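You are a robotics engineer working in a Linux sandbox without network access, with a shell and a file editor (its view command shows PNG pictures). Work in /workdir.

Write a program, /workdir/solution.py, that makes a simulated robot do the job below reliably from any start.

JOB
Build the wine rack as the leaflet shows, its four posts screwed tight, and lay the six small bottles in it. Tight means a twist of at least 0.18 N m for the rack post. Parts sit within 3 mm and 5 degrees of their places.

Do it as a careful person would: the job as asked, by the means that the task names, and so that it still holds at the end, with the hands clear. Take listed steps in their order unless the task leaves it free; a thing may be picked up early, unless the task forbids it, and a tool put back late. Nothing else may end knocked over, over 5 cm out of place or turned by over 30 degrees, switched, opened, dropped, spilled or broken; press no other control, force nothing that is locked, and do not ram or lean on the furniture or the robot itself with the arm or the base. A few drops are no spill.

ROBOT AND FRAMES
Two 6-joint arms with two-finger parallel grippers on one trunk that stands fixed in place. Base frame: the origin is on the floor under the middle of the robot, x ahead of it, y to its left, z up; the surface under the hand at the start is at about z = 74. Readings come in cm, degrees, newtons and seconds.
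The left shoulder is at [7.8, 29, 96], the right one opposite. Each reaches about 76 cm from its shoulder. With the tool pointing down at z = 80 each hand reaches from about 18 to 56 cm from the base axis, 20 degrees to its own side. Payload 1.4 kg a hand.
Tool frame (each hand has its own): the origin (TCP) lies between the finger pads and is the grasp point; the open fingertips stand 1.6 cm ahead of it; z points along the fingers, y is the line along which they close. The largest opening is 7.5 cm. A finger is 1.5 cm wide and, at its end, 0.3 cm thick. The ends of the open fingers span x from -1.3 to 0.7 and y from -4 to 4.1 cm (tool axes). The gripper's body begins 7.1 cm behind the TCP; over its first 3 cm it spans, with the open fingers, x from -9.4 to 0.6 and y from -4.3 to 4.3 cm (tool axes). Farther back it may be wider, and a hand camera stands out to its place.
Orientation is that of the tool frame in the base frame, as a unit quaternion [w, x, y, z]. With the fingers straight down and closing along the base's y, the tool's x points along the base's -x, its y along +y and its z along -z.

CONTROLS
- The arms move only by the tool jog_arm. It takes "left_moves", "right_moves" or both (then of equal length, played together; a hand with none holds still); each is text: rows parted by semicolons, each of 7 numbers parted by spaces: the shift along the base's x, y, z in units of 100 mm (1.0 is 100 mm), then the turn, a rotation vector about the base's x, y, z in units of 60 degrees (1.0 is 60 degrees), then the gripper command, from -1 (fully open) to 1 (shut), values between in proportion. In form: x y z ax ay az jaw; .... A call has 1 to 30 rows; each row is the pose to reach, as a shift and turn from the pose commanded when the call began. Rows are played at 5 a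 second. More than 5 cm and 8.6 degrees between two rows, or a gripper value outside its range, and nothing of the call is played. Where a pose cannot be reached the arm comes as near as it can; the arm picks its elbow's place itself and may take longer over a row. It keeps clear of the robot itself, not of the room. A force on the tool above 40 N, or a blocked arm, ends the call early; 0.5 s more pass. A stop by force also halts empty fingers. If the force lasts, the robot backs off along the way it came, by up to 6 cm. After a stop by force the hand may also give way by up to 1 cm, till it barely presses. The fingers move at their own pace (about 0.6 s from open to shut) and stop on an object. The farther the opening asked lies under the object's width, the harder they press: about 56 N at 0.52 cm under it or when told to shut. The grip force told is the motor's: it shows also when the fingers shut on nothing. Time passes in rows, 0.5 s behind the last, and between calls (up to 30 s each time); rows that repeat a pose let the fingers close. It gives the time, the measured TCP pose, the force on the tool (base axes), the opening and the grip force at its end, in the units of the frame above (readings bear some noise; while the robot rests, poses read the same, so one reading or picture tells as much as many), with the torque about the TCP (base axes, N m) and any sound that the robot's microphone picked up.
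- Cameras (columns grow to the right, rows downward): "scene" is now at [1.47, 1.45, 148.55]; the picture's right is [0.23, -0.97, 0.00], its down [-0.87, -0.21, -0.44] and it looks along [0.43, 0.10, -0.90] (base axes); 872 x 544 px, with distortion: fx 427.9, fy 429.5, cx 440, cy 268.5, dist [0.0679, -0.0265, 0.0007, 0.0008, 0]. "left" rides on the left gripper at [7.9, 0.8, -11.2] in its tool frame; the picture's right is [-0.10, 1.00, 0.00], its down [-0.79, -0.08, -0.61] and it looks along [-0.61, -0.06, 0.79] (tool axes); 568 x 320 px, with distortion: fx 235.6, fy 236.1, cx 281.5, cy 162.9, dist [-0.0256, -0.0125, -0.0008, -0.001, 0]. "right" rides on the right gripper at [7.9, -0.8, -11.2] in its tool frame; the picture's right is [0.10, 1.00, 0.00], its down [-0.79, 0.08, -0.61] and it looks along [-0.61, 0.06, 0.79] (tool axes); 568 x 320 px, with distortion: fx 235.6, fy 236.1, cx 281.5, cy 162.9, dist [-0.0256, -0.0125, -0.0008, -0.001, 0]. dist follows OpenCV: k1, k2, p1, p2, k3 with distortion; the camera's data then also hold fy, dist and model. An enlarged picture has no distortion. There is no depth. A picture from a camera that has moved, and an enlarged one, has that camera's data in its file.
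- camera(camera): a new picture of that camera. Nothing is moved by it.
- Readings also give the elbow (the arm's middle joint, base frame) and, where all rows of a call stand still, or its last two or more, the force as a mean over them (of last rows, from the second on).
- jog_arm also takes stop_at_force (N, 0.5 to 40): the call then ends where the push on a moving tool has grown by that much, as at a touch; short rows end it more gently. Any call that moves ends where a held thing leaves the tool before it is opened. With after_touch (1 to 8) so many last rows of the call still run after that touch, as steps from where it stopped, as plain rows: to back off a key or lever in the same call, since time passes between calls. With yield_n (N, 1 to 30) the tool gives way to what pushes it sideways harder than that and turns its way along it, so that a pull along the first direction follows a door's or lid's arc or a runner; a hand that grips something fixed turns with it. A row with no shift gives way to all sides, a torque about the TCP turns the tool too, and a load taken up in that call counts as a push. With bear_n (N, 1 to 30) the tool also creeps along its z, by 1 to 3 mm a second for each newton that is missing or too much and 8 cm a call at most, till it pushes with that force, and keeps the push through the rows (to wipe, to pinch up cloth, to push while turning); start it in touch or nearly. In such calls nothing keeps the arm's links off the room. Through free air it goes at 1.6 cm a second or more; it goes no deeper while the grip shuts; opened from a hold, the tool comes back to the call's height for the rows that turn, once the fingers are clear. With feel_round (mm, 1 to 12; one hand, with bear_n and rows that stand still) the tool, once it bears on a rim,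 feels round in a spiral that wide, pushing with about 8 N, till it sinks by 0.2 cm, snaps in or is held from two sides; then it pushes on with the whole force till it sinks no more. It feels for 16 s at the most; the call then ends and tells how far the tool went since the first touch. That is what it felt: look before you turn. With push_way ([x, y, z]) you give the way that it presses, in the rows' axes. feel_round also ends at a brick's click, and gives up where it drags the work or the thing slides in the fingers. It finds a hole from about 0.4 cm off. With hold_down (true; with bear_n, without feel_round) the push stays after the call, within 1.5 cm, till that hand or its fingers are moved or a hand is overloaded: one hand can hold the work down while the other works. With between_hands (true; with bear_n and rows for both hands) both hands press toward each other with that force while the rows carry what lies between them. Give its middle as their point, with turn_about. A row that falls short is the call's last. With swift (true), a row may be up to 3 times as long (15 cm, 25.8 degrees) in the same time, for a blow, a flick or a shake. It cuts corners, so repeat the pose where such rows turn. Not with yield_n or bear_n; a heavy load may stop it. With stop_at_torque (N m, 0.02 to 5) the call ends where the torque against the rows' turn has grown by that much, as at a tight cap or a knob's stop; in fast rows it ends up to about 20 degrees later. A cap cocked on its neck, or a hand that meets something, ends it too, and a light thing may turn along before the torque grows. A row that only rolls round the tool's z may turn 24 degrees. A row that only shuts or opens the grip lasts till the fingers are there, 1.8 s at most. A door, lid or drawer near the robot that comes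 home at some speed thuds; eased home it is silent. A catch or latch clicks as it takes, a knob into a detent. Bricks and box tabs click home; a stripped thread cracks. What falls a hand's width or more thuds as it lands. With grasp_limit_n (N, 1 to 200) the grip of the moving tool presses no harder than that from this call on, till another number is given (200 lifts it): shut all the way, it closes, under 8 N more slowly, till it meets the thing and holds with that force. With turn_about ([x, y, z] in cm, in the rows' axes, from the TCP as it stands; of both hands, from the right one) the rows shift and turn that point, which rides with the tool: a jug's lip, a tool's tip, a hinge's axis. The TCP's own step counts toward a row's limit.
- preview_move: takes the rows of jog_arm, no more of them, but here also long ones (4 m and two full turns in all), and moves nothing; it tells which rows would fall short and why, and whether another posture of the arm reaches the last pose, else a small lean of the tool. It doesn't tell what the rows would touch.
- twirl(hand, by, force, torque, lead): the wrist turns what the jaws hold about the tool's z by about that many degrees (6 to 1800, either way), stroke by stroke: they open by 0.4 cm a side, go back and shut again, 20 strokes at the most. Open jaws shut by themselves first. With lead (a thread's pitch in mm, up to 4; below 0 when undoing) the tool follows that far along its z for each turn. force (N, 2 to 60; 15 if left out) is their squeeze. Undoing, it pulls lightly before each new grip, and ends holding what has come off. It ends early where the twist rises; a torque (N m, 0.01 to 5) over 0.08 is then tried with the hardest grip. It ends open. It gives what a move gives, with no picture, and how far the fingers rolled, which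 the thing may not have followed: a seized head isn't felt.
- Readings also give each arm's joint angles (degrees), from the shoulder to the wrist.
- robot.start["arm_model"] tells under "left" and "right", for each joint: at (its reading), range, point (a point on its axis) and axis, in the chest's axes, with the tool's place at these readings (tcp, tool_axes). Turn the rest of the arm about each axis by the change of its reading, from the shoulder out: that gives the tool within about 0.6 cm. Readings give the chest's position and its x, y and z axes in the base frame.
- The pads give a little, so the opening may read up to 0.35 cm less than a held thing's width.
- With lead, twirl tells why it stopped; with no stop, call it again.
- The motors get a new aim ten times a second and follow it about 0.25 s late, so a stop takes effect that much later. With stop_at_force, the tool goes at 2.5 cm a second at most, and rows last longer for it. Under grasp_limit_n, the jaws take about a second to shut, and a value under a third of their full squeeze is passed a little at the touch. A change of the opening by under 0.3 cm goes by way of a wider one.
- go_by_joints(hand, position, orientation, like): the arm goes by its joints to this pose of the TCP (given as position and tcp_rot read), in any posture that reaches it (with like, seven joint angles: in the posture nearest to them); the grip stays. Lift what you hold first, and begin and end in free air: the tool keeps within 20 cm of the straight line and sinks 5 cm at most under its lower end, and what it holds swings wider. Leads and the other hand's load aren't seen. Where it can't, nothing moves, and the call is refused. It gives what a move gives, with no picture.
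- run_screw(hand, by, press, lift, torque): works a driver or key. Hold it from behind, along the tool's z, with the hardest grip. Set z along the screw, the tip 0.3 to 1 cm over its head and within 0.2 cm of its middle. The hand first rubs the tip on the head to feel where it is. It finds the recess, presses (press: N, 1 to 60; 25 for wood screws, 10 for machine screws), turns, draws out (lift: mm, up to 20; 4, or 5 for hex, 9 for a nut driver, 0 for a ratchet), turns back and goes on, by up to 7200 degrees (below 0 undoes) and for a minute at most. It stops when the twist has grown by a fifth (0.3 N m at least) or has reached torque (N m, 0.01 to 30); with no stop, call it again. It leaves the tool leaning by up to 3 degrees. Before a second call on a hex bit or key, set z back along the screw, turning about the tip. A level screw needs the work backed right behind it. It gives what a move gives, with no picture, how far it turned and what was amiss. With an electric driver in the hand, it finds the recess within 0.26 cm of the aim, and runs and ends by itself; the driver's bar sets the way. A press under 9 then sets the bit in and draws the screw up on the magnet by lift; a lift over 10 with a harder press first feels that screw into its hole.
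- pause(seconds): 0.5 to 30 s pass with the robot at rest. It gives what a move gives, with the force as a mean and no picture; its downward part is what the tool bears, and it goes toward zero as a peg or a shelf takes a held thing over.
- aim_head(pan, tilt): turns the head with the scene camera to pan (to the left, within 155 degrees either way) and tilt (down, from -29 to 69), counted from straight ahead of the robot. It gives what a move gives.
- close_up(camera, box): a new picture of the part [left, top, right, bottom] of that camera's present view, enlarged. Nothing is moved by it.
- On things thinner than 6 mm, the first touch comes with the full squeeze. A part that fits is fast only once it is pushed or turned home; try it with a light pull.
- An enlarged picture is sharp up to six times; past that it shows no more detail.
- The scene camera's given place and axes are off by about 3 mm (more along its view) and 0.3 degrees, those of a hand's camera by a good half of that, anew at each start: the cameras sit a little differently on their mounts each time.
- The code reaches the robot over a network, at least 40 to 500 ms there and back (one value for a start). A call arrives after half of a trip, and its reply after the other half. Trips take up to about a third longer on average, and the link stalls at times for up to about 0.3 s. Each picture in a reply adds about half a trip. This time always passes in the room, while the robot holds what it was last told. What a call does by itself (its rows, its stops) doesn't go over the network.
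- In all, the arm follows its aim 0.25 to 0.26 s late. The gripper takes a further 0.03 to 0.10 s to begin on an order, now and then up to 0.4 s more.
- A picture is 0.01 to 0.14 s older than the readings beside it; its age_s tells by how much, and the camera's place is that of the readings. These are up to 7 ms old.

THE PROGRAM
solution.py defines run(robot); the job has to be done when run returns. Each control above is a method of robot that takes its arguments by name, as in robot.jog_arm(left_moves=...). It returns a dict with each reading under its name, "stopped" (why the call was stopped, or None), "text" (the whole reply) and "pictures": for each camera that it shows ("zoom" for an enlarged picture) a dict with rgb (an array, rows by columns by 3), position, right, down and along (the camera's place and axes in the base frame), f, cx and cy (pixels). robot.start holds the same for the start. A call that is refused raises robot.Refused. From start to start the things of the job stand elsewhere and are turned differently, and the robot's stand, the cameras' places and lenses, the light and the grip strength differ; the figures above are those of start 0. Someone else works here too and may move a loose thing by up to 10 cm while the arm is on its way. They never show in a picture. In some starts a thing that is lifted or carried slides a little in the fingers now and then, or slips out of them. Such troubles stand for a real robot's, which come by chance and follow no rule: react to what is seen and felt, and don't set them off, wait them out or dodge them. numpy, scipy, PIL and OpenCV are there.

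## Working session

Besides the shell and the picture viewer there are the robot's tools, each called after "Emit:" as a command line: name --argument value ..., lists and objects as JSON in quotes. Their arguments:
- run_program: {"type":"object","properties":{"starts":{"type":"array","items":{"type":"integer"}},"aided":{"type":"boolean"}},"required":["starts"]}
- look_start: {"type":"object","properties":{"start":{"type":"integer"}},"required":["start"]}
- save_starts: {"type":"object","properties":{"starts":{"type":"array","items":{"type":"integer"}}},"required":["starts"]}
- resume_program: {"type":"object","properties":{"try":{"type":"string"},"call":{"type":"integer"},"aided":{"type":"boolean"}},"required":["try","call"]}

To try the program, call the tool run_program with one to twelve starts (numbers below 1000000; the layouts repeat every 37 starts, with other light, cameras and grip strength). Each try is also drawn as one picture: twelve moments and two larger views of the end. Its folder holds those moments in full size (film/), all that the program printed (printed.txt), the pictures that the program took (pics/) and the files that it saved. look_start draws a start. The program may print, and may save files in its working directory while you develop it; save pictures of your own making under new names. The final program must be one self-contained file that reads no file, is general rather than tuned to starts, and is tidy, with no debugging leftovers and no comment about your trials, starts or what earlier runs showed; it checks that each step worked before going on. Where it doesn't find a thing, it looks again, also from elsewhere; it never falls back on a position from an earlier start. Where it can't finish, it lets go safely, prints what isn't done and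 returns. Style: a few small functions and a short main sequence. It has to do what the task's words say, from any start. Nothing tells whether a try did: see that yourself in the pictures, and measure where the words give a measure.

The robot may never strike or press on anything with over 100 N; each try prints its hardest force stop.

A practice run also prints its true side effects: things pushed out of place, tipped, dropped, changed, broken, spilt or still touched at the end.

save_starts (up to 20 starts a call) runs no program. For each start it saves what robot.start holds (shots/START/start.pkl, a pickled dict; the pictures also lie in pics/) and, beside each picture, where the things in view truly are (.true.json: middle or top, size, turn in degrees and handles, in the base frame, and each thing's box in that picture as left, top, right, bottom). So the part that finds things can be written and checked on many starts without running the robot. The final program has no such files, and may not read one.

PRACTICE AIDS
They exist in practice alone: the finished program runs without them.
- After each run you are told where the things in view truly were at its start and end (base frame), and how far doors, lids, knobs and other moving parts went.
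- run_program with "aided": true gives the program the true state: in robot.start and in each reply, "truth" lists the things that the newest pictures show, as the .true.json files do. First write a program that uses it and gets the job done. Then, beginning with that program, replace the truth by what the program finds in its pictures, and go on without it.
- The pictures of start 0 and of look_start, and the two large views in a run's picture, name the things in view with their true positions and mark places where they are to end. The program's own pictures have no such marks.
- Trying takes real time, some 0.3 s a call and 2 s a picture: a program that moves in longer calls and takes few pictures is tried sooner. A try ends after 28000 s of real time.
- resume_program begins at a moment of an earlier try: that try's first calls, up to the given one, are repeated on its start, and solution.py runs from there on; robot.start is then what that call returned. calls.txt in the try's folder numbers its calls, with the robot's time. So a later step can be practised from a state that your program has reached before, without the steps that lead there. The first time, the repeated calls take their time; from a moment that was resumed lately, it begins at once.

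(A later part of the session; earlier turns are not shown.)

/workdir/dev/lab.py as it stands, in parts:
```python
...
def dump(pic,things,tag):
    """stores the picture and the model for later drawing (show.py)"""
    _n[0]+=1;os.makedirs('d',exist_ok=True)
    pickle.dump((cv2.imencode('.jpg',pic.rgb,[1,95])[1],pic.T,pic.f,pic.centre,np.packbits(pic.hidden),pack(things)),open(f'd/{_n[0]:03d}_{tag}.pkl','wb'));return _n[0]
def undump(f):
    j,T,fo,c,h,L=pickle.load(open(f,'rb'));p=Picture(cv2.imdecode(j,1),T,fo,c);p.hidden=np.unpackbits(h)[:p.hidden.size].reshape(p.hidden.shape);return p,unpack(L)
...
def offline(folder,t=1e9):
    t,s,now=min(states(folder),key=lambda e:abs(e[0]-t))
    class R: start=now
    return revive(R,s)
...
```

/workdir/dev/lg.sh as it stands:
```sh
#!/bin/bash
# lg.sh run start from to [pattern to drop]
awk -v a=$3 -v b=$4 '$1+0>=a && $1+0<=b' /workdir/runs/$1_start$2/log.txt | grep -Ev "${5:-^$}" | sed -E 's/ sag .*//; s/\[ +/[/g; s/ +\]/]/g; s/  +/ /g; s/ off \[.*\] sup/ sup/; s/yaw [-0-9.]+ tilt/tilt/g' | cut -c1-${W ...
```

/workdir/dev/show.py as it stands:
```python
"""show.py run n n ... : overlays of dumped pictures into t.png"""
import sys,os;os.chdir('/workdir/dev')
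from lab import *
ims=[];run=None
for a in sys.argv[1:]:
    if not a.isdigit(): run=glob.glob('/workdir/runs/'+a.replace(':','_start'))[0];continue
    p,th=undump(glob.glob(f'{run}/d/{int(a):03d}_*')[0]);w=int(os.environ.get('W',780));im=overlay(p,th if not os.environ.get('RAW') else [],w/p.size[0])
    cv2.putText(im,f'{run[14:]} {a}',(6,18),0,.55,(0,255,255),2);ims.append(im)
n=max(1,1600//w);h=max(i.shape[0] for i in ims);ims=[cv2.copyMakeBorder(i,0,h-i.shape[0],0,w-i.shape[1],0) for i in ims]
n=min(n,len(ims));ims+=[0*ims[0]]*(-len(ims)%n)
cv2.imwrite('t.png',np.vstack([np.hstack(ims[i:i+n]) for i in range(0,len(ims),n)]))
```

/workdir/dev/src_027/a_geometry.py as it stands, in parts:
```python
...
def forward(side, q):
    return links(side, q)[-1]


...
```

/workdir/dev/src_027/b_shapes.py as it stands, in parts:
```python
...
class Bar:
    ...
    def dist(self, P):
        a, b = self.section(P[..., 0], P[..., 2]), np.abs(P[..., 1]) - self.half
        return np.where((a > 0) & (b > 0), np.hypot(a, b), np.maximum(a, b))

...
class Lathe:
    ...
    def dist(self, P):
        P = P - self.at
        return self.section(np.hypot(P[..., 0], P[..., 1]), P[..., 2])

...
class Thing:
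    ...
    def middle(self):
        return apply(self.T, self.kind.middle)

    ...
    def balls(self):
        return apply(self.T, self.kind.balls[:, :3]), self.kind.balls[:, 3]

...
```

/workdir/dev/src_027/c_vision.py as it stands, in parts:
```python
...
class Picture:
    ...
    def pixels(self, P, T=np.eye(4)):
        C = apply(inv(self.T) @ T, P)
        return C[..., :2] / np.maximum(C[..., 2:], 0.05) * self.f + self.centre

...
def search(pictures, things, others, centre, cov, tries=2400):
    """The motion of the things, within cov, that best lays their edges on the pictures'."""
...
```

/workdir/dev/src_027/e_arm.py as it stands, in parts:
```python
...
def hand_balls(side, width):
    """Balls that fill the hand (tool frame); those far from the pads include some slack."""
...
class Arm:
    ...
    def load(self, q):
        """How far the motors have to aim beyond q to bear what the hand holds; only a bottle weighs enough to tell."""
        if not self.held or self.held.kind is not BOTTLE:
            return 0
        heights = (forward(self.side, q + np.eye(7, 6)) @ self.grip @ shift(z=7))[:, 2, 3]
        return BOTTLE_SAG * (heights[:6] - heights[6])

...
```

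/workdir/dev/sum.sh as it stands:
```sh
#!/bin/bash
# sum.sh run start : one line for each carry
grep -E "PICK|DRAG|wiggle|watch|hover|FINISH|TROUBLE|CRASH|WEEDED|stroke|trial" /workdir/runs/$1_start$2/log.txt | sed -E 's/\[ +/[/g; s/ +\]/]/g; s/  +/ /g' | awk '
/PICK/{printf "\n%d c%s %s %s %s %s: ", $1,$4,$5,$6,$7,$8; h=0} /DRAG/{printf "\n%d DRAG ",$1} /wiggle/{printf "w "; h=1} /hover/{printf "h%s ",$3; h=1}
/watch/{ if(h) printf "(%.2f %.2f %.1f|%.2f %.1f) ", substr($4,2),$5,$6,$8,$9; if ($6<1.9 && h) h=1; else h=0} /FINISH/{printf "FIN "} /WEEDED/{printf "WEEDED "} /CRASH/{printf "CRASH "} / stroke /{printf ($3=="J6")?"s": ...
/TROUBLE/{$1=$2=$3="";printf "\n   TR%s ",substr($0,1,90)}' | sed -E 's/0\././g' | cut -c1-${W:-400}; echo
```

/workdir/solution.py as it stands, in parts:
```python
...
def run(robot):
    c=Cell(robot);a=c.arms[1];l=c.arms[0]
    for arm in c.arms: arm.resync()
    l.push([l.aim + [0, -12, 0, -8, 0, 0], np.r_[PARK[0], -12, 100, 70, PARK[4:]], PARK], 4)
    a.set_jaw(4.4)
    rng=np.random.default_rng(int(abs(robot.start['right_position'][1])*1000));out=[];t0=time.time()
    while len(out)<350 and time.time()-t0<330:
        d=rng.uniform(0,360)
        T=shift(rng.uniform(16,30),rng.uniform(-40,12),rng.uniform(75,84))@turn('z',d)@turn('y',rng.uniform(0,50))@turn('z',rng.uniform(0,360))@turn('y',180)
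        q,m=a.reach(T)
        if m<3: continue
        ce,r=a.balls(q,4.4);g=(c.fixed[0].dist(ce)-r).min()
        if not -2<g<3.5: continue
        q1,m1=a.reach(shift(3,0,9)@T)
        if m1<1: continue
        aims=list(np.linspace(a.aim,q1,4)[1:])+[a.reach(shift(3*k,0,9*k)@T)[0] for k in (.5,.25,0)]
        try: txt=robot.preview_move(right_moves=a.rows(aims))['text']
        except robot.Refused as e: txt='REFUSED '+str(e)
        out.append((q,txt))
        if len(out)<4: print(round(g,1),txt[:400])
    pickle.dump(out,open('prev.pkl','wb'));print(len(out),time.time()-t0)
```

Emit:
run_program --starts '[0,2]' --aided true

```text
start 0: the program ran to its end; ended at 114 s after 354 calls; force stops 0; side effects: none; picture: runs/028_start0/film.png
truly, at the start (base frame, cm): slate base middle [40.8, 2.2, 76.1], turned -86.0 degrees; neck rail middle [35.0, 23.5, 76.6], turned 0.0 degrees; bottle rail middle [35.0, 28.7, 76.2], turned 0.0 degrees; cross tie middle [43.5, 40.0, 75.4], turned -100.0 degrees; small merlot bottle middle [20.8, 56.7, 83.2], turned -153.0 degrees; small merlot bottle middle [35.0, 54.4, 83.2], turned -32.0 degrees; small merlot bottle middle [46.8, 55.5, 83.2], turned -107.0 degrees; neck rail middle [35.0, -18.5, 76.6], turned 0.0 degrees; bottle rail middle [35.0, -23.7, 76.2], turned 0.0 degrees; cross tie middle [46.8, -32.0, 75.4], turned 6.0 degrees; small merlot bottle middle [23.7, -7.8, 83.2], turned 61.0 degrees; small merlot bottle middle [32.6, -29.3, 84.0], turned -3.0 degrees; small merlot bottle middle [66.5, -42.1, 76.5], turned -96.0 degrees; rack post middle [50.1, 44.6, 79.8], turned -158.0 degrees; rack post middle [26.2, 15.7, 79.0], turned -132.0 degrees; rack post middle [54.9, -23.6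, 79.0], turned -76.0 degrees
truly, at the end (base frame, cm): slate base middle [40.8, 2.2, 76.1], turned -86.0 degrees; neck rail middle [35.0, 23.5, 76.6], turned 0.0 degrees; bottle rail middle [35.0, 28.7, 76.2], turned 0.0 degrees; cross tie middle [43.5, 40.0, 75.4], turned -100.0 degrees; small merlot bottle middle [20.8, 56.7, 83.2], turned -153.0 degrees; small merlot bottle middle [35.0, 54.4, 83.2], turned -32.0 degrees; small merlot bottle middle [46.8, 55.5, 83.2], turned -107.0 degrees; neck rail middle [35.0, -18.5, 76.6], turned 0.0 degrees; bottle rail middle [35.0, -23.7, 76.2], turned 0.0 degrees; cross tie middle [46.8, -32.0, 75.4], turned 6.0 degrees; small merlot bottle middle [23.7, -7.8, 83.2], turned 61.0 degrees; small merlot bottle middle [32.6, -29.3, 84.0], turned -3.0 degrees; small merlot bottle middle [66.5, -42.1, 76.5], turned -96.0 degrees; rack post middle [50.1, 44.6, 79.8], turned -158.0 degrees; rack post middle [26.2, 15.7, 79.0], turned -132.0 degrees; rack post middle [54.9, -23.6, 79.0], turned -76.0 degrees
2.0 right hand would fall short: row 4, 5, 6 (row 4: the arm would meet the robot's body; short by 2.6 cm and 0.0 degrees; no clear posture reaches the last pose from here; it does with the tool turned by [-2.0, 14.0, 5.0] degrees about the base axes)
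2.0 every row is in reach
2.0 every row is in reach
350 193.4677290916443

start 2: the program ran to its end; ended at 95 s after 355 calls; force stops 0; side effects: none; picture: runs/028_start2/film.png
truly, at the start (base frame, cm): slate base middle [45.0, -9.9, 76.1], turned 167.0 degrees; neck rail middle [45.0, 13.5, 76.6], turned 0.0 degrees; bottle rail middle [45.0, 18.7, 76.2], turned 0.0 degrees; cross tie middle [44.0, 5.1, 74.6], turned -168.0 degrees; small merlot bottle middle [31.7, 49.1, 76.4], turned 5.0 degrees; small merlot bottle middle [58.5, 41.4, 83.2], turned -17.0 degrees; small merlot bottle middle [46.2, 42.3, 83.2], turned 56.0 degrees; neck rail middle [42.2, -54.3, 75.9], turned 179.0 degrees; bottle rail middle [45.0, -33.7, 76.2], turned 0.0 degrees; cross tie middle [60.9, -43.5, 75.4], turned -16.0 degrees; small merlot bottle middle [30.5, -46.0, 84.0], turned 25.0 degrees; small merlot bottle middle [45.5, -48.3, 84.0], turned -88.0 degrees; small merlot bottle middle [61.1, -65.4, 76.3], turned 178.0 degrees; rack post middle [51.5, 34.9, 79.8], turned 45.0 degrees; rack post middle [46.8, 27.3, 79.8], turned 46.0 degrees; rack post middle [38.3, -29.7, 79.8], turned 73.0 degrees
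truly, at the end (base frame, cm): slate base middle [45.0, -9.9, 76.1], turned 167.0 degrees; neck rail middle [45.0, 13.5, 76.6], turned 0.0 degrees; bottle rail middle [45.0, 18.7, 76.2], turned 0.0 degrees; cross tie middle [44.0, 5.1, 74.6], turned -168.0 degrees; small merlot bottle middle [31.7, 49.1, 76.4], turned 5.0 degrees; small merlot bottle middle [58.5, 41.4, 83.2], turned -17.0 degrees; small merlot bottle middle [46.2, 42.3, 83.2], turned 56.0 degrees; neck rail middle [42.2, -54.3, 75.9], turned 179.0 degrees; bottle rail middle [45.0, -33.7, 76.2], turned 0.0 degrees; cross tie middle [60.9, -43.5, 75.4], turned -16.0 degrees; small merlot bottle middle [30.5, -46.0, 84.0], turned 25.0 degrees; small merlot bottle middle [45.5, -48.3, 84.0], turned -88.0 degrees; small merlot bottle middle [61.1, -65.4, 76.3], turned 178.0 degrees; rack post middle [51.5, 34.9, 79.8], turned 45.0 degrees; rack post middle [46.8, 27.3, 79.8], turned 46.0 degrees; rack post middle [38.3, -29.7, 79.8], turned 73.0 degrees
2.0 every row is in reach
1.6 every row is in reach
-1.3 every row is in reach
350 173.2128746509552
```

```bash
cd /workdir/dev && cat > t31.py <<'E'
from lab import *
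import re,collections
D=pickle.load(open('../runs/028_start0/prev.pkl','rb'))+pickle.load(open('../runs/028_start2/prev.pkl','rb'))
c=offline('027_start77',20);a=c.arms[1];a.errors[:]=0
print(collections.Counter(re.sub(r'[-\d.]+','#',t)[:110] for q,t in D).most_common(8))
Q=[];Y=[];S=[]
for q,t in D:
    if t.startswith('every'): Q.append(q);Y.append(0);S.append(0)
    elif 'body' in t and re.search(r'row [\d, ]*6 \(',t): Q.append(q);Y.append(1);S.append(float(re.search(r'short by ([\d.]+)',t)[1]) if 'row 6:' in t else np.nan)
Q=np.array(Q);Y=np.array(Y);S=np.array(S);pickle.dump((Q,Y,S),open('prev.pkl','wb'))
ce,r=a.balls(Q,4.4);g=c.fixed[0].dist(ce)-r;k=g.argmin(1);gm=g.min(1)
nh=len(hand_balls(-1,4.4));hb=hand_balls(-1,4.4);nl=len(r)-nh
def grp(i):
    if i<nl: return 'link%d'%i
    b=hb[i-nl];return 'cam' if b[0]>8 else 'stalk' if b[2]==-13 else 'back' if b[2]<=-12 else 'body' if b[2]==-8.7 else 'finger'
G_=np.array([grp(i) for i in k])
for n in sorted(set(G_)):
    m=G_==n;print(n,m.sum(),'fail',np.percentile(gm[m&(Y==1)],[10,50,90,100]).round(1) if (m&(Y==1)).any() else '',(m&(Y==1)).sum(),'ok',np.percentile(gm[m&(Y==0)],[0,10,50]).round(1) if (m&(Y==0)).any() else '')
E
python3 t31.py
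```

```text
Traceback (most recent call last):
  File "/workdir/dev/t31.py", line 4, in <module>
    c=offline('027_start77',20);a=c.arms[1];a.errors[:]=0
  File "/workdir/dev/lab.py", line 52, in offline
    return revive(R,s)
  File "/workdir/dev/lab.py", line 39, in revive
    c=Cell(R);c.link.robot=robot;c.things=unpack(s['things']);c.rack=[c.things[i] for i in s['rack']];c.slack=[c.things[i] for i in s.get('slack',[])];c.drags=s.get('drags',0);c.misses=[(c.arms[a],T) for a,T in s.get('misses',[])];c.head_fix=s['head_fix'];c.head=Picture(np.zeros((544,872,3),np.uint8),*s['head'])
                                                                                                                                                                                                                                                                       ~~~~~~~^^^^^^^^^^^^^^^^^^^^^^^^^^^^^^^^^^^^^^^^^^^
TypeError: Value after * must be an iterable, not NoneType
```

```bash
cd /workdir/dev && sed -i "s/offline('027_start77',20)/offline('027_start77',60)/" t31.py && python3 t31.py
```

```text
[('every row is in reach', 557), ("right hand would fall short: row # (row #: the arm would meet the robot's body; short by # cm and # degrees; n", 80), ("right hand would fall short: row #, # (row #: the arm would meet the robot's body; short by # cm and # degrees", 40), ("right hand would fall short: row #, #, # (row #: the arm would meet the robot's body; short by # cm and # degr", 12), ("right hand would fall short: row #, #, #, # (row #: the arm would meet the robot's body; short by # cm and # d", 9), ('right hand would fall short: row #, #, #, # (row #: joint # at its end (# is at the shoulder); short by # cm a', 1), ("right hand would fall short: row # (row #: the arm would meet the robot's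 body; short by # cm and # degrees; a", 1)]
back 2 fail  0 ok [-0.2 -0.1  0.3]
body 73 fail [-1.9 -1.2 -0.4  0.6] 23 ok [-1.3 -0.4  0.8]
cam 101 fail [-1.9 -1.5 -0.9  0.5] 18 ok [-1.6 -0.9  0.6]
finger 190 fail [-1.8 -1.2 -0.3  1.4] 99 ok [-0.6 -0.1  0.8]
link0 332 fail [2. 2. 2. 2.] 2 ok [2. 2. 2.]
stalk 1 fail  0 ok [-0.7 -0.7 -0.7]
```

```bash
cd /workdir/dev && cat > t32.py <<'E'
from lab import *
hb=hand_balls(-1,4.4)
def show(c,a,q,w,tag):
    ce,r=a.balls(q,w);g=c.fixed[0].dist(ce-a.errors[12:])-r;nl=len(r)-len(hb);g[:2]=9
    print(tag,forward(a.side,q)[:3,3],[(hb[i-nl][:3].round(1).tolist() if i>=nl else i,g[i].round(1)) for i in np.argsort(g)[:2]],'cam',g[-1].round(1),ce[-1]-a.errors[12:])
for t in (1096.4,1098.8,1158.4,1163.9):
    c=offline('027_start77',t);a=c.arms[1]
    show(c,a,a.q,4.4,f'{t} true');show(c,a,a.reading,4.4,'   read');show(c,a,a.aim,4.4,'   aim ')
print(a.offset,a.errors[12:])
Q,Y,S=pickle.load(open('prev.pkl','rb'));a.errors[:]=0
ce,r=a.balls(Q,4.4);g=c.fixed[0].dist(ce)-r;g[:,:2]=9
for i in np.flatnonzero((Y==1)&(g.min(1)>0)): show(c,a,Q[i],4.4,f'FAIL {S[i]}')
for i in np.flatnonzero((Y==0)&(g.min(1)<-.9)): show(c,a,Q[i],4.4,f'ok')
E
python3 t32.py | sed 's/np.float64//g'
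```

```text
1096.4 true [18.76 -4.43 79.13] [([0.5, 2.4, 1.4], (0.3)), ([0.5, 2.4, 0.7], (0.4))] cam 4.3 [13.55 -7.94 92.91]
   read [18.76 -3.25 78.7 ] [([0.5, 2.4, 1.4], (0.3)), ([0.5, 2.4, 0.7], (0.4))] cam 3.7 [13.58 -7.52 92.27]
   aim  [18.2  -3.33 78.04] [([0.5, 2.4, 1.4], (-0.2)), ([0.5, 2.4, 0.7], (-0.1))] cam 3.2 [13.24 -7.36 91.78]
1098.8 true [18.51 -4.54 78.15] [([0.5, 2.4, 1.4], (0.0)), ([0.5, 2.4, 0.7], (0.1))] cam 3.4 [13.35 -8.02 91.96]
   read [18.51 -3.37 77.72] [([0.5, 2.4, 1.4], (0.1)), ([0.5, 2.4, 0.7], (0.2))] cam 2.7 [13.37 -7.61 91.33]
   aim  [16.8 -3.9 74.8] [([0.5, 2.4, 1.4], (-1.6)), ([0.5, 2.4, 0.7], (-1.5))] cam 0.1 [11.9  -7.43 88.69]
1158.4 true [18.63 -3.44 79.92] [([0.5, 2.4, 1.4], (0.1)), ([0.5, 2.4, 0.7], (0.2))] cam 5.3 [13.77 -6.54 93.92]
   read [18.59 -2.22 79.41] [([0.5, 2.4, 1.4], (0.1)), ([0.5, 2.4, 0.7], (0.2))] cam 4.6 [13.79 -6.1  93.24]
   aim  [16.83 -2.45 77.65] [([0.5, 2.4, 1.4], (-1.7)), ([0.5, 2.4, 0.7], (-1.5))] cam 3.0 [12.44 -6.3  91.62]
1163.9 true [18.54 -3.44 79.94] [([0.5, 2.4, 1.4], (0.0)), ([0.5, 2.4, 0.7], (0.1))] cam 5.4 [13.72 -6.53 93.96]
   read [18.5  -2.21 79.43] [([0.5, 2.4, 1.4], (0.0)), ([0.5, 2.4, 0.7], (0.1))] cam 4.7 [13.73 -6.1  93.27]
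   aim  [13.79 -3.63 73.37] [([0.5, 2.4, 1.4], (-4.7)), ([0.5, 2.4, 0.7], (-4.6))] cam -1.0 [10.   -7.06 87.63]
[ 0.23 -0.02 -0.85  3.78  2.74 -0.74] [ 1.43  0.48 -0.56]
FAIL nan [ 20.25 -23.09  82.49] [([-0.0, 2.9, -3.7], (2.3)), ([0.2, 2.7, -2.4], (2.4))] cam 4.2 [ 10.85 -28.91  92.84]
FAIL nan [ 19.24 -32.32  81.34] [([-0.7, 3.0, -8.7], (0.6)), ([-0.5, 3.4, -6.3], (0.7))] cam 5.1 [ 11.43 -28.31  93.68]
FAIL nan [ 21.24 -19.25  82.65] [([-0.0, 2.9, -3.7], (2.3)), ([-0.3, 3.2, -5.0], (2.4))] cam 3.2 [ 11.13 -25.78  91.85]
FAIL 0.9 [ 22.86 -18.98  78.3 ] [([-7.9, 3.4, -6.3], (0.0)), ([-6.4, 3.4, -6.3], (0.7))] cam 5.6 [ 31.1  -24.96  89.52]
FAIL nan [ 23.41 -26.11  80.3 ] [([8.8, -0.8, -12.3], (0.5)), ([-0.7, -3.0, -8.7], (1.8))] cam 0.5 [ 11.51 -29.28  89.11]
FAIL 1.8 [ 19.14 -34.31  82.79] [([0.5, 2.4, 1.4], (1.4)), ([0.5, 2.4, 0.7], (1.4))] cam 5.6 [ 11.79 -33.99  96.02]
FAIL 0.5 [ 18.63 -37.9   83.19] [([0.5, 2.4, 1.4], (0.8)), ([0.5, 2.4, 0.7], (0.9))] cam 5.6 [ 13.35 -33.67  96.74]
ok [ 25.31 -25.59  76.26] [([8.8, -0.8, -12.3], (-1.0)), ([6.0, -0.5, -13.0], (0.9))] cam -1.0 [ 17.02 -31.57  87.43]
ok [ 23.59 -39.35  79.57] [([-0.7, 3.0, -8.7], (-1.3)), ([3.5, -0.5, -13.0], (-1.2))] cam -0.6 [ 10.75 -46.8   82.59]
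ok [ 21.67 -18.92  77.53] [([8.8, -0.8, -12.3], (-1.1)), ([-0.7, -3.0, -8.7], (0.7))] cam -1.1 [16.8  -8.53 87.41]
ok [24.76 -5.66 83.33] [([8.8, -0.8, -12.3], (-1.1)), ([6.0, -0.5, -13.0], (1.9))] cam -1.1 [10.57 -2.35 87.47]
ok [ 28.75 -19.05  75.59] [([8.8, -0.8, -12.3], (-1.2)), ([6.0, -0.5, -13.0], (0.9))] cam -1.2 [ 17.72 -20.36  85.88]
ok [23.02 -5.84 80.04] [([8.8, -0.8, -12.3], (-1.2)), ([6.0, -0.5, -13.0], (1.4))] cam -1.2 [15.78  5.26 87.37]
ok [ 26.57 -13.12  76.48] [([8.8, -0.8, -12.3], (-1.3)), ([6.0, -0.5, -13.0], (1.2))] cam -1.3 [ 16.99 -17.86  87.21]
ok [ 23.89 -35.84  75.74] [([8.8, -0.8, -12.3], (-1.6)), ([6.0, -0.5, -13.0], (1.1))] cam -1.6 [ 17.26 -44.21  86.48]
ok [ 27.18 -11.69  83.06] [([8.8, -0.8, -12.3], (-1.2)), ([6.0, -0.5, -13.0], (1.8))] cam -1.2 [ 13.13 -15.26  87.43]
ok [ 23.13 -13.14  79.63] [([8.8, -0.8, -12.3], (-0.9)), ([6.0, -0.5, -13.0], (1.4))] cam -0.9 [14.22 -3.89 87.66]
ok [22.92 -8.44 77.38] [([-0.7, 3.0, -8.7], (-1.1)), ([-3.2, 3.0, -8.7], (-0.9))] cam 2.7 [ 19.28 -15.26  90.4 ]
```

```bash
cd /workdir && grep -h " shut" runs/027_start*/log.txt | awk '{printf "%.1f\n",$3}' | sort -n | uniq -c | tr '\n' ';'; echo; W=200 dev/sum.sh 027 88 | tail -12; W=160 dev/sum.sh 027 35 | tail -32
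```

```text
      1 0.0;      5 0.7;     25 0.8;     41 1.9;     10 2.0;     21 2.3;    278 2.4;    192 2.5;      2 4.5;      2 4.6;     24 4.7;     55 4.8;      1 4.9;
1348 c756 r bottle rail(38,-35,76.3) g0: h11 (.00 -.04 2.2|.04 2.1) FIN 
1396 c797 l neck rail(55,27,76.1) g1: h7 (.06 .23 2.7|.21 2.9) h11 (-.01 .09 2.3|.00 2.6) FIN 
1474 c857 r cross tie(39,-43,75.4) g0: h7 (-.13 -.06 .8|-.06 .8) (-.10 -.05 .0|-.05 -.0) FIN 
1533 c899 l cross tie(44,20,75.4) g1: h7 (-.19 -.09 .7|-.09 .5) (-.19 -.05 .2|-.05 .2) FIN 
1589 c940 l bottle(39,44,76.5) g5 cost: 
1630 c962 l bottle(42,38,83.5) g4 cost: h7 (-.25 .22 .9|.23 .6) (.11 -.02 2.3|-.02 2.4) h7 (.41 .26 .4|.27 .2) (-.07 -.32 1.1|-.31 1.4) h7 (.34 .36 .4|.37 .2) (-.09 -.33 1.9|-.32 2.2) h7 (.30 .49 .4|.
1736 c1055 l bottle(24,20,77.3) g6 cost: 
   TR   1083 the bottle is not where it was 
1789 c1091 l bottle(36,21,77.0) g4 cost: h7 (.06 .17 .4|.17 .3) (-.26 .09 1.5|.09 1.6) h7 (.18 .05 .2|.05 .2) FIN 
1848 c1137 r bottle(66,-52,76.6) g11 cost: 
1901 c1163 r bottle(29,-49,76.8) g6 cost: h7 (-.16 -.13 -.4|-.12 -.1) FIN 

   TR   714 the bottle does not sit in the fingers as it should WEEDED 
1339 c734 l bottle(36,37,83.2) g2 cost: h7 (-.01 .07 -.1|.07 -.1) FIN 
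1399 c768 r bottle(26,-8,83.2) g0 cost: h11 (-.01 .10 .0|.10 -.1) FIN 
1477 c809 l bottle(22,0,83.2) g2 cost: h7 (-.06 .10 .5|.11 .0) FIN 
1546 c845 r bottle rail(35,14,76.2) g9: h7 (-.02 -.04 2.3|-.15 2.4) FIN 
1627 c887 r neck rail(33,-40,76.6) g0: h7 (-.01 .05 2.2|.01 2.2) FIN 
1682 c924 l cross tie(46,23,75.4) g1: h15 (.01 .09 .8|.09 .9) (-.05 .10 .0|.10 .0) FIN 
1760 c973 r cross tie(49,-46,75.4) g1: h7 (-.04 -.03 .5|-.03 .5) FIN 
1826 c1011 r bottle(19,-49,84.0) g0 cost: h7 (.03 .06 -.1|.06 -.1) FIN 
1878 c1044 l bottle(20,38,83.2) g0 cost: h7 (-.06 .16 .0|.16 -.1) (-.48 -.39 .4|-.38 .9) h7 (.01 .09 .0|.09 -.1) FIN 
1958 c1091 r bottle(64,-53,76.4) g11 cost: 
2031 c1120 l bottle(33,18,77.1) g4 cost: 
   TR   1147 the bottle is not where it was 
2106 c1155 r bottle(26,19,84.2) g5 cost: 
   TR   1167 the bottle is not where it was 
2160 c1176 l bottle(26,19,84.3) g4 cost: 
   TR   1181 the bottle is not where it was 
2189 c1189 l bottle(26,19,84.2) g0 cost: 
   TR   1196 the bottle is not where it was 
2225 c1206 r bottle(25,19,84.0) g2 cost: 
   TR   1213 the bottle is not where it was 
2268 c1222 r bottle(26,20,84.0) g5 cost: 
   TR   1228 the bottle is not where it was 
2314 c1236 r bottle(25,19,83.9) g16 cost: 
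   TR   1244 the bottle is not where it was 
2360 c1253 r bottle(26,20,83.9) g0 cost: 
   TR   1260 the bottle is not where it was 
2407 c1272 r bottle(26,20,83.8) g0 cost: 
   TR   1278 the bottle is not where it was 
2450 c1289 r bottle(26,20,83.8) g16 cost: 
2520 c1322 r bottle(22,20,84.6) g0 cost: h7 (-.02 .16 -.0|.16 -.0) (.25 .01 2.5|.01 2.3) h7 (-.04 .15 .1|.15 -.0) (-.05 .01 2.3|.01 2.2) h7 (-.02 .28 .0|.28 .0)
```

```bash
cd /workdir && W=150 dev/lg.sh 027 88 1848 1902 | sed 's/ dq.*//' | grep -v "views"; echo; W=150 dev/lg.sh 027 35 2031 2165 | sed 's/ dq.*//' | grep -vE "views|track [0-9]+ (board|base)" | head -60
```

```text
 1848.0 move l 8 [37.11 -4.5 94.1] err [0.02 -0.03 -0.07 -0.21 -0.04 -0.1]
 1848.0 look l 662 ok moved [-0.02 0.01 -0.06 -0.07 -0.04 -0.13] sup 0.71 841
 1848.0 track 663 base(37,-12,76.1) 15 [-0. -0. 0. 0. -0. 0.05] 0.72 647
 1848.0 track 664 665 bottle(38,-4,88.2) 1 [0.14 0.08 -0.15 1.04 0.77 0.65] 0.77 81
 1848.0 FINISH bottle(38,-4,88.2) miss [0. 0.07 0. 0. 0.07 0.] true-model [-0.09 -0.05 -0.06] tilt 90 | base true-model [-0.5 -0.04 -0.01] tilt 0
 1848.0 PICK call 1137 r bottle(66,-52,76.6) g11 cost 13.3 -> [20.15 -53.94 77.3] [] true-model [-0.56 0.13 0.24] tilt 88
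 1864.1 move l 4 [-11.93 55.8 105.13] err [-0.06 -0.45 -0.75 -1.51 -1.01 0.19]
 1873.1 move r 1 [57. -50.92 90.81] err [0.21 0.63 0.36 0.02 -0.3 0.66]
 1873.1 look r 666 ok moved [-0.43 -0.14 0.25 0.35 0.22 -0.18] sup 0.68 186
 1873.1 track 667 bottle(66,-51,76.6) 1 [0.12 -0.06 -0.14 -0.31 -0.85 1.27] 0.75 80
 1876.1 move r 1 [56.9 -51.44 82.57] err [0.08 0.15 0.27 0.08 0.04 0.16]
 1876.1 look r 668 ok moved [0.12 0.19 -0.09 0.39 0.15 0.35] sup 0.83 155
 1876.1 track 669 bottle(67,-51,76.6) 1 [0.37 -0.01 0. -0.38 -0.47 0.14] 0.77 81
 1878.5 move r 4 [58.68 -51.77 79.57] err [-0.15 -0.21 -0.07 0.26 0.13 -0.3]
 1878.5 look r 670 ok moved [-0.12 -0.17 -0.18 0.32 0.21 -0.17] sup 0.82 142
 1878.5 track 671 bottle(67,-51,76.7) 1 [-0.13 0.05 0.09 0.56 0.04 -0.06] 0.75 76
 1880.0 move r 1 [59.22 -51.62 78.91] err [-0.04 -0.08 0.07 -0.22 -0.17 -0.15]
 1881.4 move r 3 [60.81 -51.48 76.73] err [0.05 0.03 0.25 -0.19 -0.06 0.07]
 1883.5 shut 4.86
 1886.1 move r 8 [60.56 -51.43 82.3] err [-0.24 0.06 -1.32 0.15 1.46 -0.15]
 1887.3 move r 2 [60.21 -51.22 82.56] err [-0.59 0.27 -1.06 0.35 1.48 -0.05]
 1887.3 track 672 bottle(65,-51,82.9) 1 [-0.48 -0.2 0.4 -0.58 -0.32 0.71] 0.85 39
 1887.3 picked 4.86 grip [0.33 -0.19 -0.48 0.07 -0.38 -0.87]
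 1892.0 move r 1 [23.66 -51.78 82.3] err [0.12 -0.02 0.28 -1.1 -0.19 0.28]
 1892.0 look r 673 ok moved [0.44 0.65 -0.36 1.15 -0.16 0.2] sup 0.71 631
 1892.0 track 674 bottle(29,-49,82.2) 1 [-0.07 0.03 -0.09 -0.6 -0.27 0.08] 0.90 41
 1894.2 move r 3 [23.43 -51.83 79.09] err [-0.18 -0.03 -0.02 0.22 0.05 0.14]
 1895.4 move r 2 [23.5 -51.83 77.95] err [-0.11 -0.03 0.04 0.24 0.42 0.1]
 1896.9 move r 3 [23.59 -51.82 76.78] err [-0.02 -0.01 0.02 -0.26 -0.22 0.01]
 1901.3 move r 7 [20.41 -53.6 82.68] err [0. -0.19 -0.08 -0.56 -0.43 -0.25]
 1901.3 look r 675 ok moved [0.98 0.04 0.06 -0.21 0.33 1.22] sup 0.64 426
 1901.3 track 676 bottle(29,-49,76.8) 1 [0.7 0.4 -0.12 -0.5 -0.12 0.44] 0.68 74
 1901.3 PICK call 1163 r bottle(29,-49,76.8) g6 cost 3.9 -> [44.8 -20.62 88.16] FINAL [] true-model [-1.63 -0.57 0.4] tilt 91

 2031.9 move r 8 [40.33 11.74 83.1] err [0.32 0.11 -0.09 0.79 -0.65 1.07]
 2031.9 look r 669 ok moved [-0.31 0.23 0.03 0.32 0.21 0.48] sup 0.75 418
 2031.9 track 670 bottle(33,18,77.1) 1 [-0.17 0.28 -0.28 0.35 0.28 1.1] 0.57 79
 2031.9 PICK call 1120 l bottle(33,18,77.1) g4 cost 9.8 -> [26.8 18.98 74.8] [] true-model [0.48 -0.06 0.03] tilt 91
 2052.9 move r 8 [-12.75 -56.43 106.17] err [-0.2 -0.53 0.54 -2.61 1.02 0.79]
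 2060.9 move l 1 [31.15 18.45 95.63] err [-0.04 -0.15 0.37 -1.36 -0.86 0.08]
 2060.9 look l 671 ok moved [-0.29 0.3 0.04 0.09 0.12 0.24] sup 0.74 1061
 2060.9 track 672 bottle(33,18,77.0) 1 [0.01 -0.31 -0.12 0.63 0.05 -0.22] 0.63 51
 2064.5 move l 1 [30.86 18.42 82.84] err [-0.36 0.17 -0.36 -0.06 0.41 0.2]
 2064.5 look l 673 ok moved [-0.19 0.15 -0.07 -0.08 -0.16 -0.] sup 0.80 662
 2064.5 track 674 bottle(33,18,76.9) 1 [0.18 0.01 0.01 -0.61 -0.38 0.09] 0.67 79
 2067.2 move l 4 [32.81 17.42 80.24] err [0.18 -0.13 -0.08 -0.23 -0.25 -0.01]
 2067.2 look l 675 ok moved [0. 0.11 -0.12 0.14 -0.06 0.07] sup 0.78 656
 2067.2 track 676 bottle(33,18,76.8) 1 [0.04 0.01 0.05 -0.48 -0.98 -0.01] 0.79 77
 2069.3 move l 1 [32.92 17.42 79.17] err [-0.14 0.09 -0.1 0.1 0.03 -0.03]
 2071.0 move l 3 [34.05 16.63 76.72] err [-0.18 -0. -0.11 0.02 0.31 -0.08]
 2073.1 shut 4.76
 2075.8 move l 8 [34.21 16.48 83.79] err [-0.02 0.01 -0.02 -0.13 -0.27 -0.]
 2075.8 track 677 bottle(32,18,84.0) 1 [-0.22 0.13 0.18 0.41 0.24 -0.48] 0.94 47
 2075.8 picked 4.76 grip [0.22 -0. -0.32 0. 0.62 0.55]
 2082.7 move l 6 [27.05 19.04 87.01] err [0.18 0.31 0.06 0.76 1.25 -1.21]
 2084.4 move l 1 [26.77 18.78 87.16] err [-0.1 0.06 0.21 -0.09 1.99 -0.97]
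 2084.4 look l 678 ok moved [0.1 0.24 0.22 0.12 -0.96 0.43] sup 0.76 473
 2084.4 track 679 bottle(27,19,89.6) 1 [-0.12 -0. 0.12 -0.09 0.3 -0.97] 0.89 45
 2087.7 move l 4 [26.81 18.86 84.32] err [-0.15 0.14 0.49 -0.61 2.44 -0.04]
 2089.1 move l 2 [26.55 18.57 82.99] err [-0.41 -0.15 0.35 -0.82 3.02 -0.24]
 2091.0 move l 4 [26.34 18.53 82.09] err [-0.62 -0.19 0.6 -1.87 3.53 0.54]
 2096.7 move l 8 [26.93 25.12 85.59] err [0.68 0.33 0.23 0.41 0.02 0.27]
 2096.7 look l 680 ok moved [0.26 0.08 -0.33 -0.91 -0.36 -0.36] sup 0.73 473
 2096.7 track 681 bottle(26,19,84.3) 1 [0. 0. 0. 0. 0. 0.] 0.42 66
 2096.7 TROUBLE call 1147 the bottle is not where it was
 2096.7 SURVEY call 1147
 2106.2 move l 1 [-12.89 56.1 105.65] err [-0.02 0.24 0.16 1.21 0.23 0.36]
 2106.2 track 685 bottle(26,19,84.2) 1 [-0.84 0.59 -0.08 -0.18 -0.13 0.01] 0.50 90
 2106.2 PICK call 1155 r bottle(26,19,84.2) g5 cost 9.2 -> [22.86 19.3 74.8] [] true-model [0.68 0.21 -0.24] tilt 0
 2128.0 move r 1 [25.31 13.45 97.56] err [-0.63 0.08 -0.38 -0.01 -0.38 1.84]
 2128.0 look r 686 ok moved [0.34 -0.74 -0.41 -1.11 3.08 -1.55] sup 0.96 51
 2128.0 track 687 bottle(26,19,84.2) 1 [-0.01 -0. -0. -0.02 0.06 -0.01] 0.94 51
 2132.1 move r 1 [25.88 13.31 85.58] err [-0.07 -0.06 -0.36 -0.44 0.24 0.18]
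 2136.0 look r 688 FAILED moved [0. 0. 0. 0. 0. 0.] sup 0.27 165
 2136.0 look r 689 FAILED moved [-0.03 -0.05 -0.06 -0.08 0.06 -0.] sup 0.27 165
 2136.0 track 690 bottle(26,20,84.4) 1 [0.78 0.43 0.14 -0.06 -0.08 0.] 0.53 89
 2139.5 move r 4 [26.58 16.12 84.32] err [0.11 -0.41 -0.22 -0.23 -0.75 0.1]
 2143.0 look r 691 FAILED moved [0. 0. 0. 0. 0. 0.] sup 0.37 151
 2143.0 look r 692 FAILED moved [0.08 0.07 0.08 0.13 -0.16 -0.08] sup 0.37 151
 2143.0 track 693 bottle(26,20,84.4) 1 [0. 0. 0. 0. 0. 0.] 0.49 79
 2143.0 TROUBLE call 1167 the bottle is not where it was
 2143.0 SURVEY call 1167
 2160.5 move r 10 [-12.9 -56.13 105.91] err [-0.36 -0.22 0.27 -0.68 0.87 -0.02]
 2160.5 track 697 bottle(26,19,84.3) 1 [-0.74 -0.49 -0.07 -0.04 -0.1 0.] 0.56 90
 2160.5 PICK call 1176 l bottle(26,19,84.3) g4 cost 8.9 -> [25.06 21.89 74.8] [] true-model [0.67 0.26 -0.3] tilt 0
```

View /workdir/runs/027_start88/film.png

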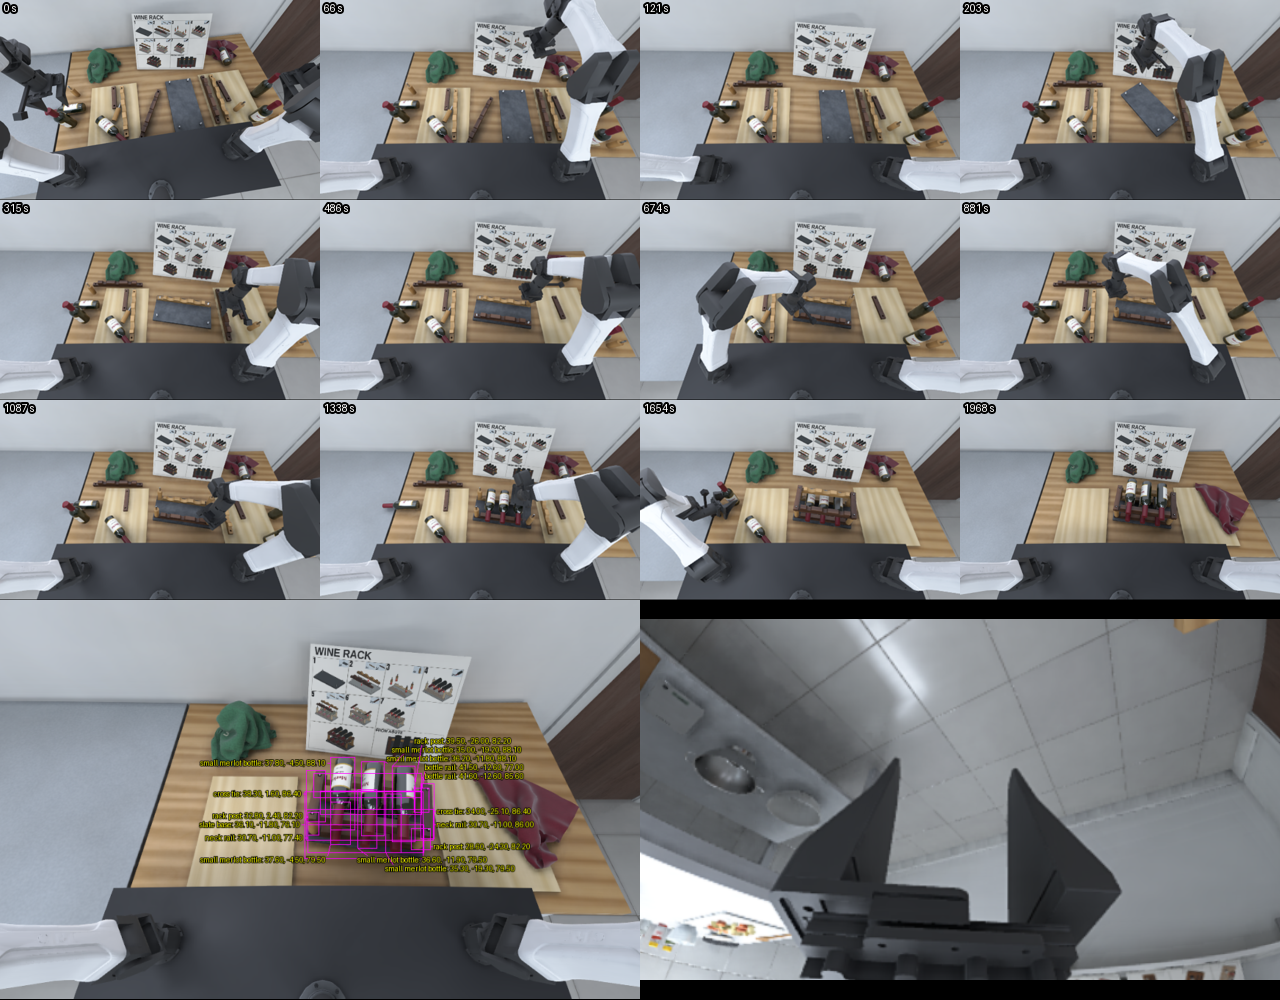

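```bash
cd /workdir && W=150 dev/lg.sh 027 35 1958 2010 | sed 's/ dq.*//' | grep -E "track|PICK|shut"; cd dev; RAW=1 python3 show.py 027:88 666 670 672 673 027:35 $(W=150 ./lg.sh 027 35 1959 2015 | grep -E "track" | awk '{print $3}' | sed -n '3p;4p')
```

```text
 1958.4 track 657 base(40,-13,76.1) 15 [0. 0.01 0. -0. 0. -0.05] 0.75 593
 1958.4 track 658 659 bottle(41,-6,88.1) 1 [0.01 0.03 -0.05 -1.01 0.33 0.12] 0.82 77
 1958.4 PICK call 1091 r bottle(64,-53,76.4) g11 cost 15.2 -> [40.41 12.55 77.3] [] true-model [-0.06 0.3 0.36] tilt 88
 1986.4 track 661 bottle(64,-53,76.4) 1 [-0.1 -0.06 -0.22 -0.11 -1.38 0.49] 0.70 77
 1990.0 track 663 bottle(64,-53,76.6) 1 [0.28 -0.17 0.27 0.93 0.79 0.84] 0.80 79
 1993.2 track 665 bottle(64,-53,76.6) 1 [-0.15 -0.02 0.07 0.46 0.06 0.04] 0.76 76
 2001.6 shut 4.8
 2006.1 track 666 bottle(64,-53,82.7) 1 [-0.24 -0.01 0.19 -0.21 -0.37 -0.64] 0.87 39
```

View /workdir/dev/t.png

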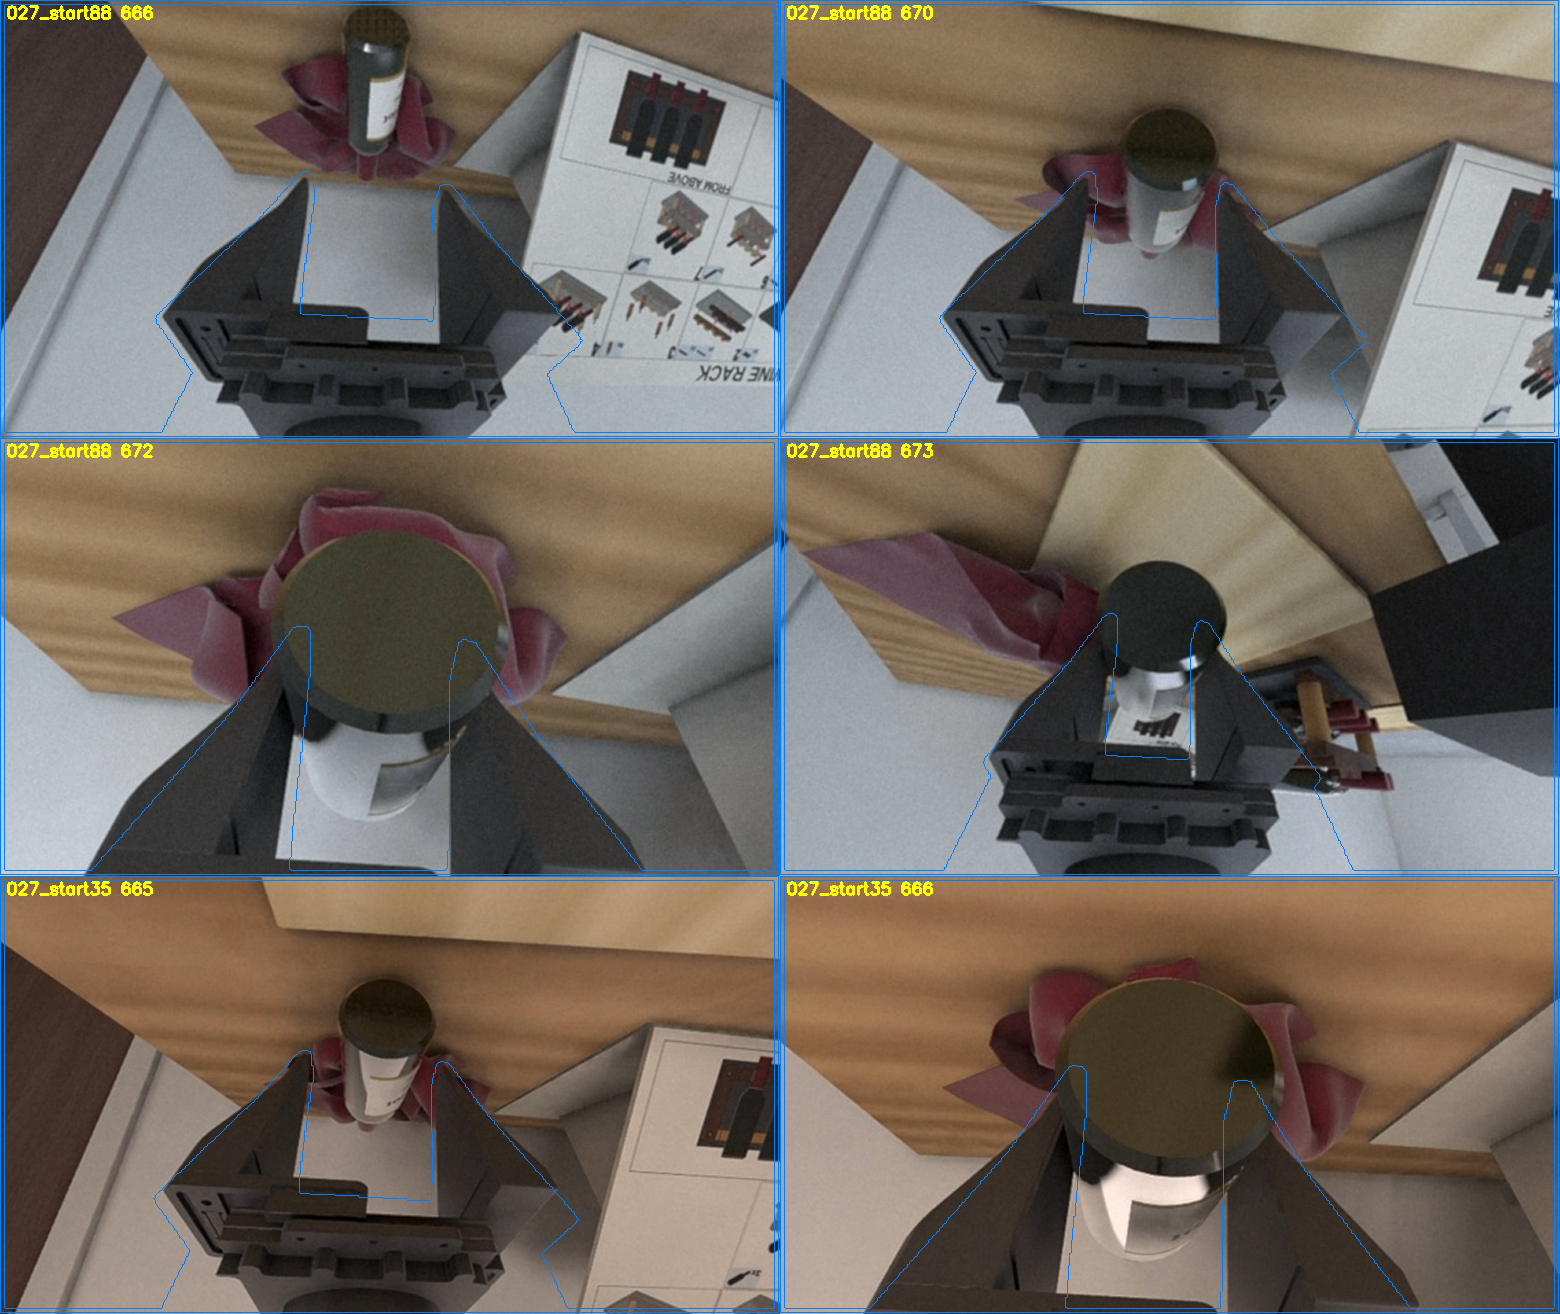

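```bash
cd /workdir/dev && cat > t33.py <<'E'
import json,glob,cv2,numpy as np
ims=[]
for s in range(37):
    fs=glob.glob(f'/workdir/shots/{s}/pics/*scene*.true.json')
    if not fs: continue
    T=json.load(open(fs[0]));T=T if isinstance(T,list) else T.get('things',T)
    if s==0: print(T[4])
    ym=np.mean([t['centre'][1] for t in T if 'rail' in t['name']])
    for t in T:
        x,y,z=t['centre']
        if x>58 and abs(y)>25: print(s,t['name'][-7:],t['centre'],t['tilt'],end=' | ')
E
python3 t33.py; ls -d ../runs/*_start{0,1,3,12,13,14,24,25,26,37,38,40,50,51,62,63} 2>/dev/null | tr '\n' ' '
```

```text
{'name': 'small merlot bottle', 'centre': [20.8, 56.7, 83.2], 'size': [5.0, 5.0, 18.5], 'yaw': -153.0, 'tilt': 0, 'foot_top_z': [74.0, 92.5]}
0  bottle [66.5, -42.1, 76.5] 90 | 2  bottle [58.5, 41.4, 83.2] 0 | 2 oss tie [60.9, -43.5, 75.4] 0 | 2  bottle [61.1, -65.4, 76.3] 91 | 3  bottle [66.0, -50.5, 76.7] 88 | 4  bottle [61.1, -40.8, 84.0] 0 | 4 ck post [60.5, -50.9, 79.0] 0 | 9 oss tie [60.5, -41.5, 74.6] 0 | 12 oss tie [60.3, 32.5, 75.4] 0 | 12  bottle [59.7, -65.3, 76.3] 91 | 13  bottle [67.3, -32.3, 83.2] 0 | 13 ck post [61.7, 47.1, 79.0] 0 | 13 ck post [75.3, -31.7, 79.0] 0 | 14  bottle [65.6, -51.5, 76.8] 88 | 24  bottle [58.5, 31.2, 84.0] 0 | 24  bottle [70.3, -42.1, 83.2] 0 | 24 ck post [60.4, 46.2, 79.0] 0 | 25  bottle [62.5, -28.5, 83.2] 0 | 25  bottle [70.3, -36.4, 76.8] 88 | 26 ck post [58.4, -36.8, 75.3] 90 | 28  bottle [59.3, 41.9, 84.0] 0 | 28 oss tie [63.2, -37.1, 75.3] 7 | 30  bottle [58.8, 27.1, 84.0] 0 | 30  bottle [59.8, -56.4, 83.2] 0 | 32 oss tie [62.0, -33.9, 74.6] 0 | 33 oss tie [61.3, -37.7, 74.6] 0 | 33 ck post [59.6, -55.8, 79.0] 0 | 34  bottle [60.5, 39.0, 84.0] 0 | 34  bottle [62.1, -35.3, 84.0] 0 | 35  bottle [64.0, -53.1, 76.8] 88 |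 ../runs/002_start1 ../runs/004_start1 ../runs/005_start1 ../runs/017_start0 ../runs/017_start13 ../runs/017_start14 ../runs/017_start25 ../runs/017_start26 ../runs/017_start3 ../runs/018_start0 ../runs/018_start1 ../runs/018_start12 ../runs/018_start13 ../runs/018_start14 ../runs/018_start25 ../runs/018_start26 ../runs/018_start3 ../runs/019_start0 ../runs/019_start12 ../runs/020_start0 ../runs/021_start0 ../runs/021_start1 ../runs/021_start13 ../runs/021_start14 ../runs/021_start26 ../runs/021_start3 ../runs/022_start37 ../runs/022_start38 ../runs/022_start40 ../runs/022_start50 ../runs/022_start51 ../runs/022_start62 ../runs/022_start63 ../runs/023_start63 ../runs/024_start37 ../runs/024_start51 ../runs/024_start63 ../runs/025_start37 ../runs/025_start38 ../runs/025_start40 ../runs/025_start51 ../runs/026_start37 ../runs/027_start24 ../runs/028_start0 
```

```bash
cd /workdir/dev && cat > t34.py <<'E'
from lab import *
ims=[]
for f in '025_start37 025_start40 025_start51 027_start77 027_start88 022_start62 027_start35 027_start24 022_start50 022_start38'.split():
    p,th=undump(sorted(glob.glob(f'../runs/{f}/d/*find*'))[0])
    b=max([t for t in th if t.kind in(BOTTLE,POST)],key=lambda t:t.middle[0]);u=p.pixels(np.r_[b.middle[:2],76][None])[0].astype(int)
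    im=cv2.copyMakeBorder(p.rgb[...,::-1],200,200,200,200,0)[u[1]+50:u[1]+350,u[0]+50:u[0]+350].copy();cv2.putText(im,f,(4,14),0,.5,(0,255,255),1);ims.append(im)
cv2.imwrite('t.png',np.vstack([np.hstack(ims[:5]),np.hstack(ims[5:])]))
E
python3 t34.py; cd ..; for s in 35 88 19; do grep -E " shut 4" runs/027_start$s/log.txt | awk '{printf "%s ",$3}'; echo; done
```

```text
4.75 4.74 4.74 4.78 4.78 4.78 4.8 4.76 4.74 
4.79 4.79 4.76 4.73 4.79 4.76 4.76 4.86 4.73 
4.75 4.77 4.8 4.69 4.67 4.75 4.69 4.75 
```

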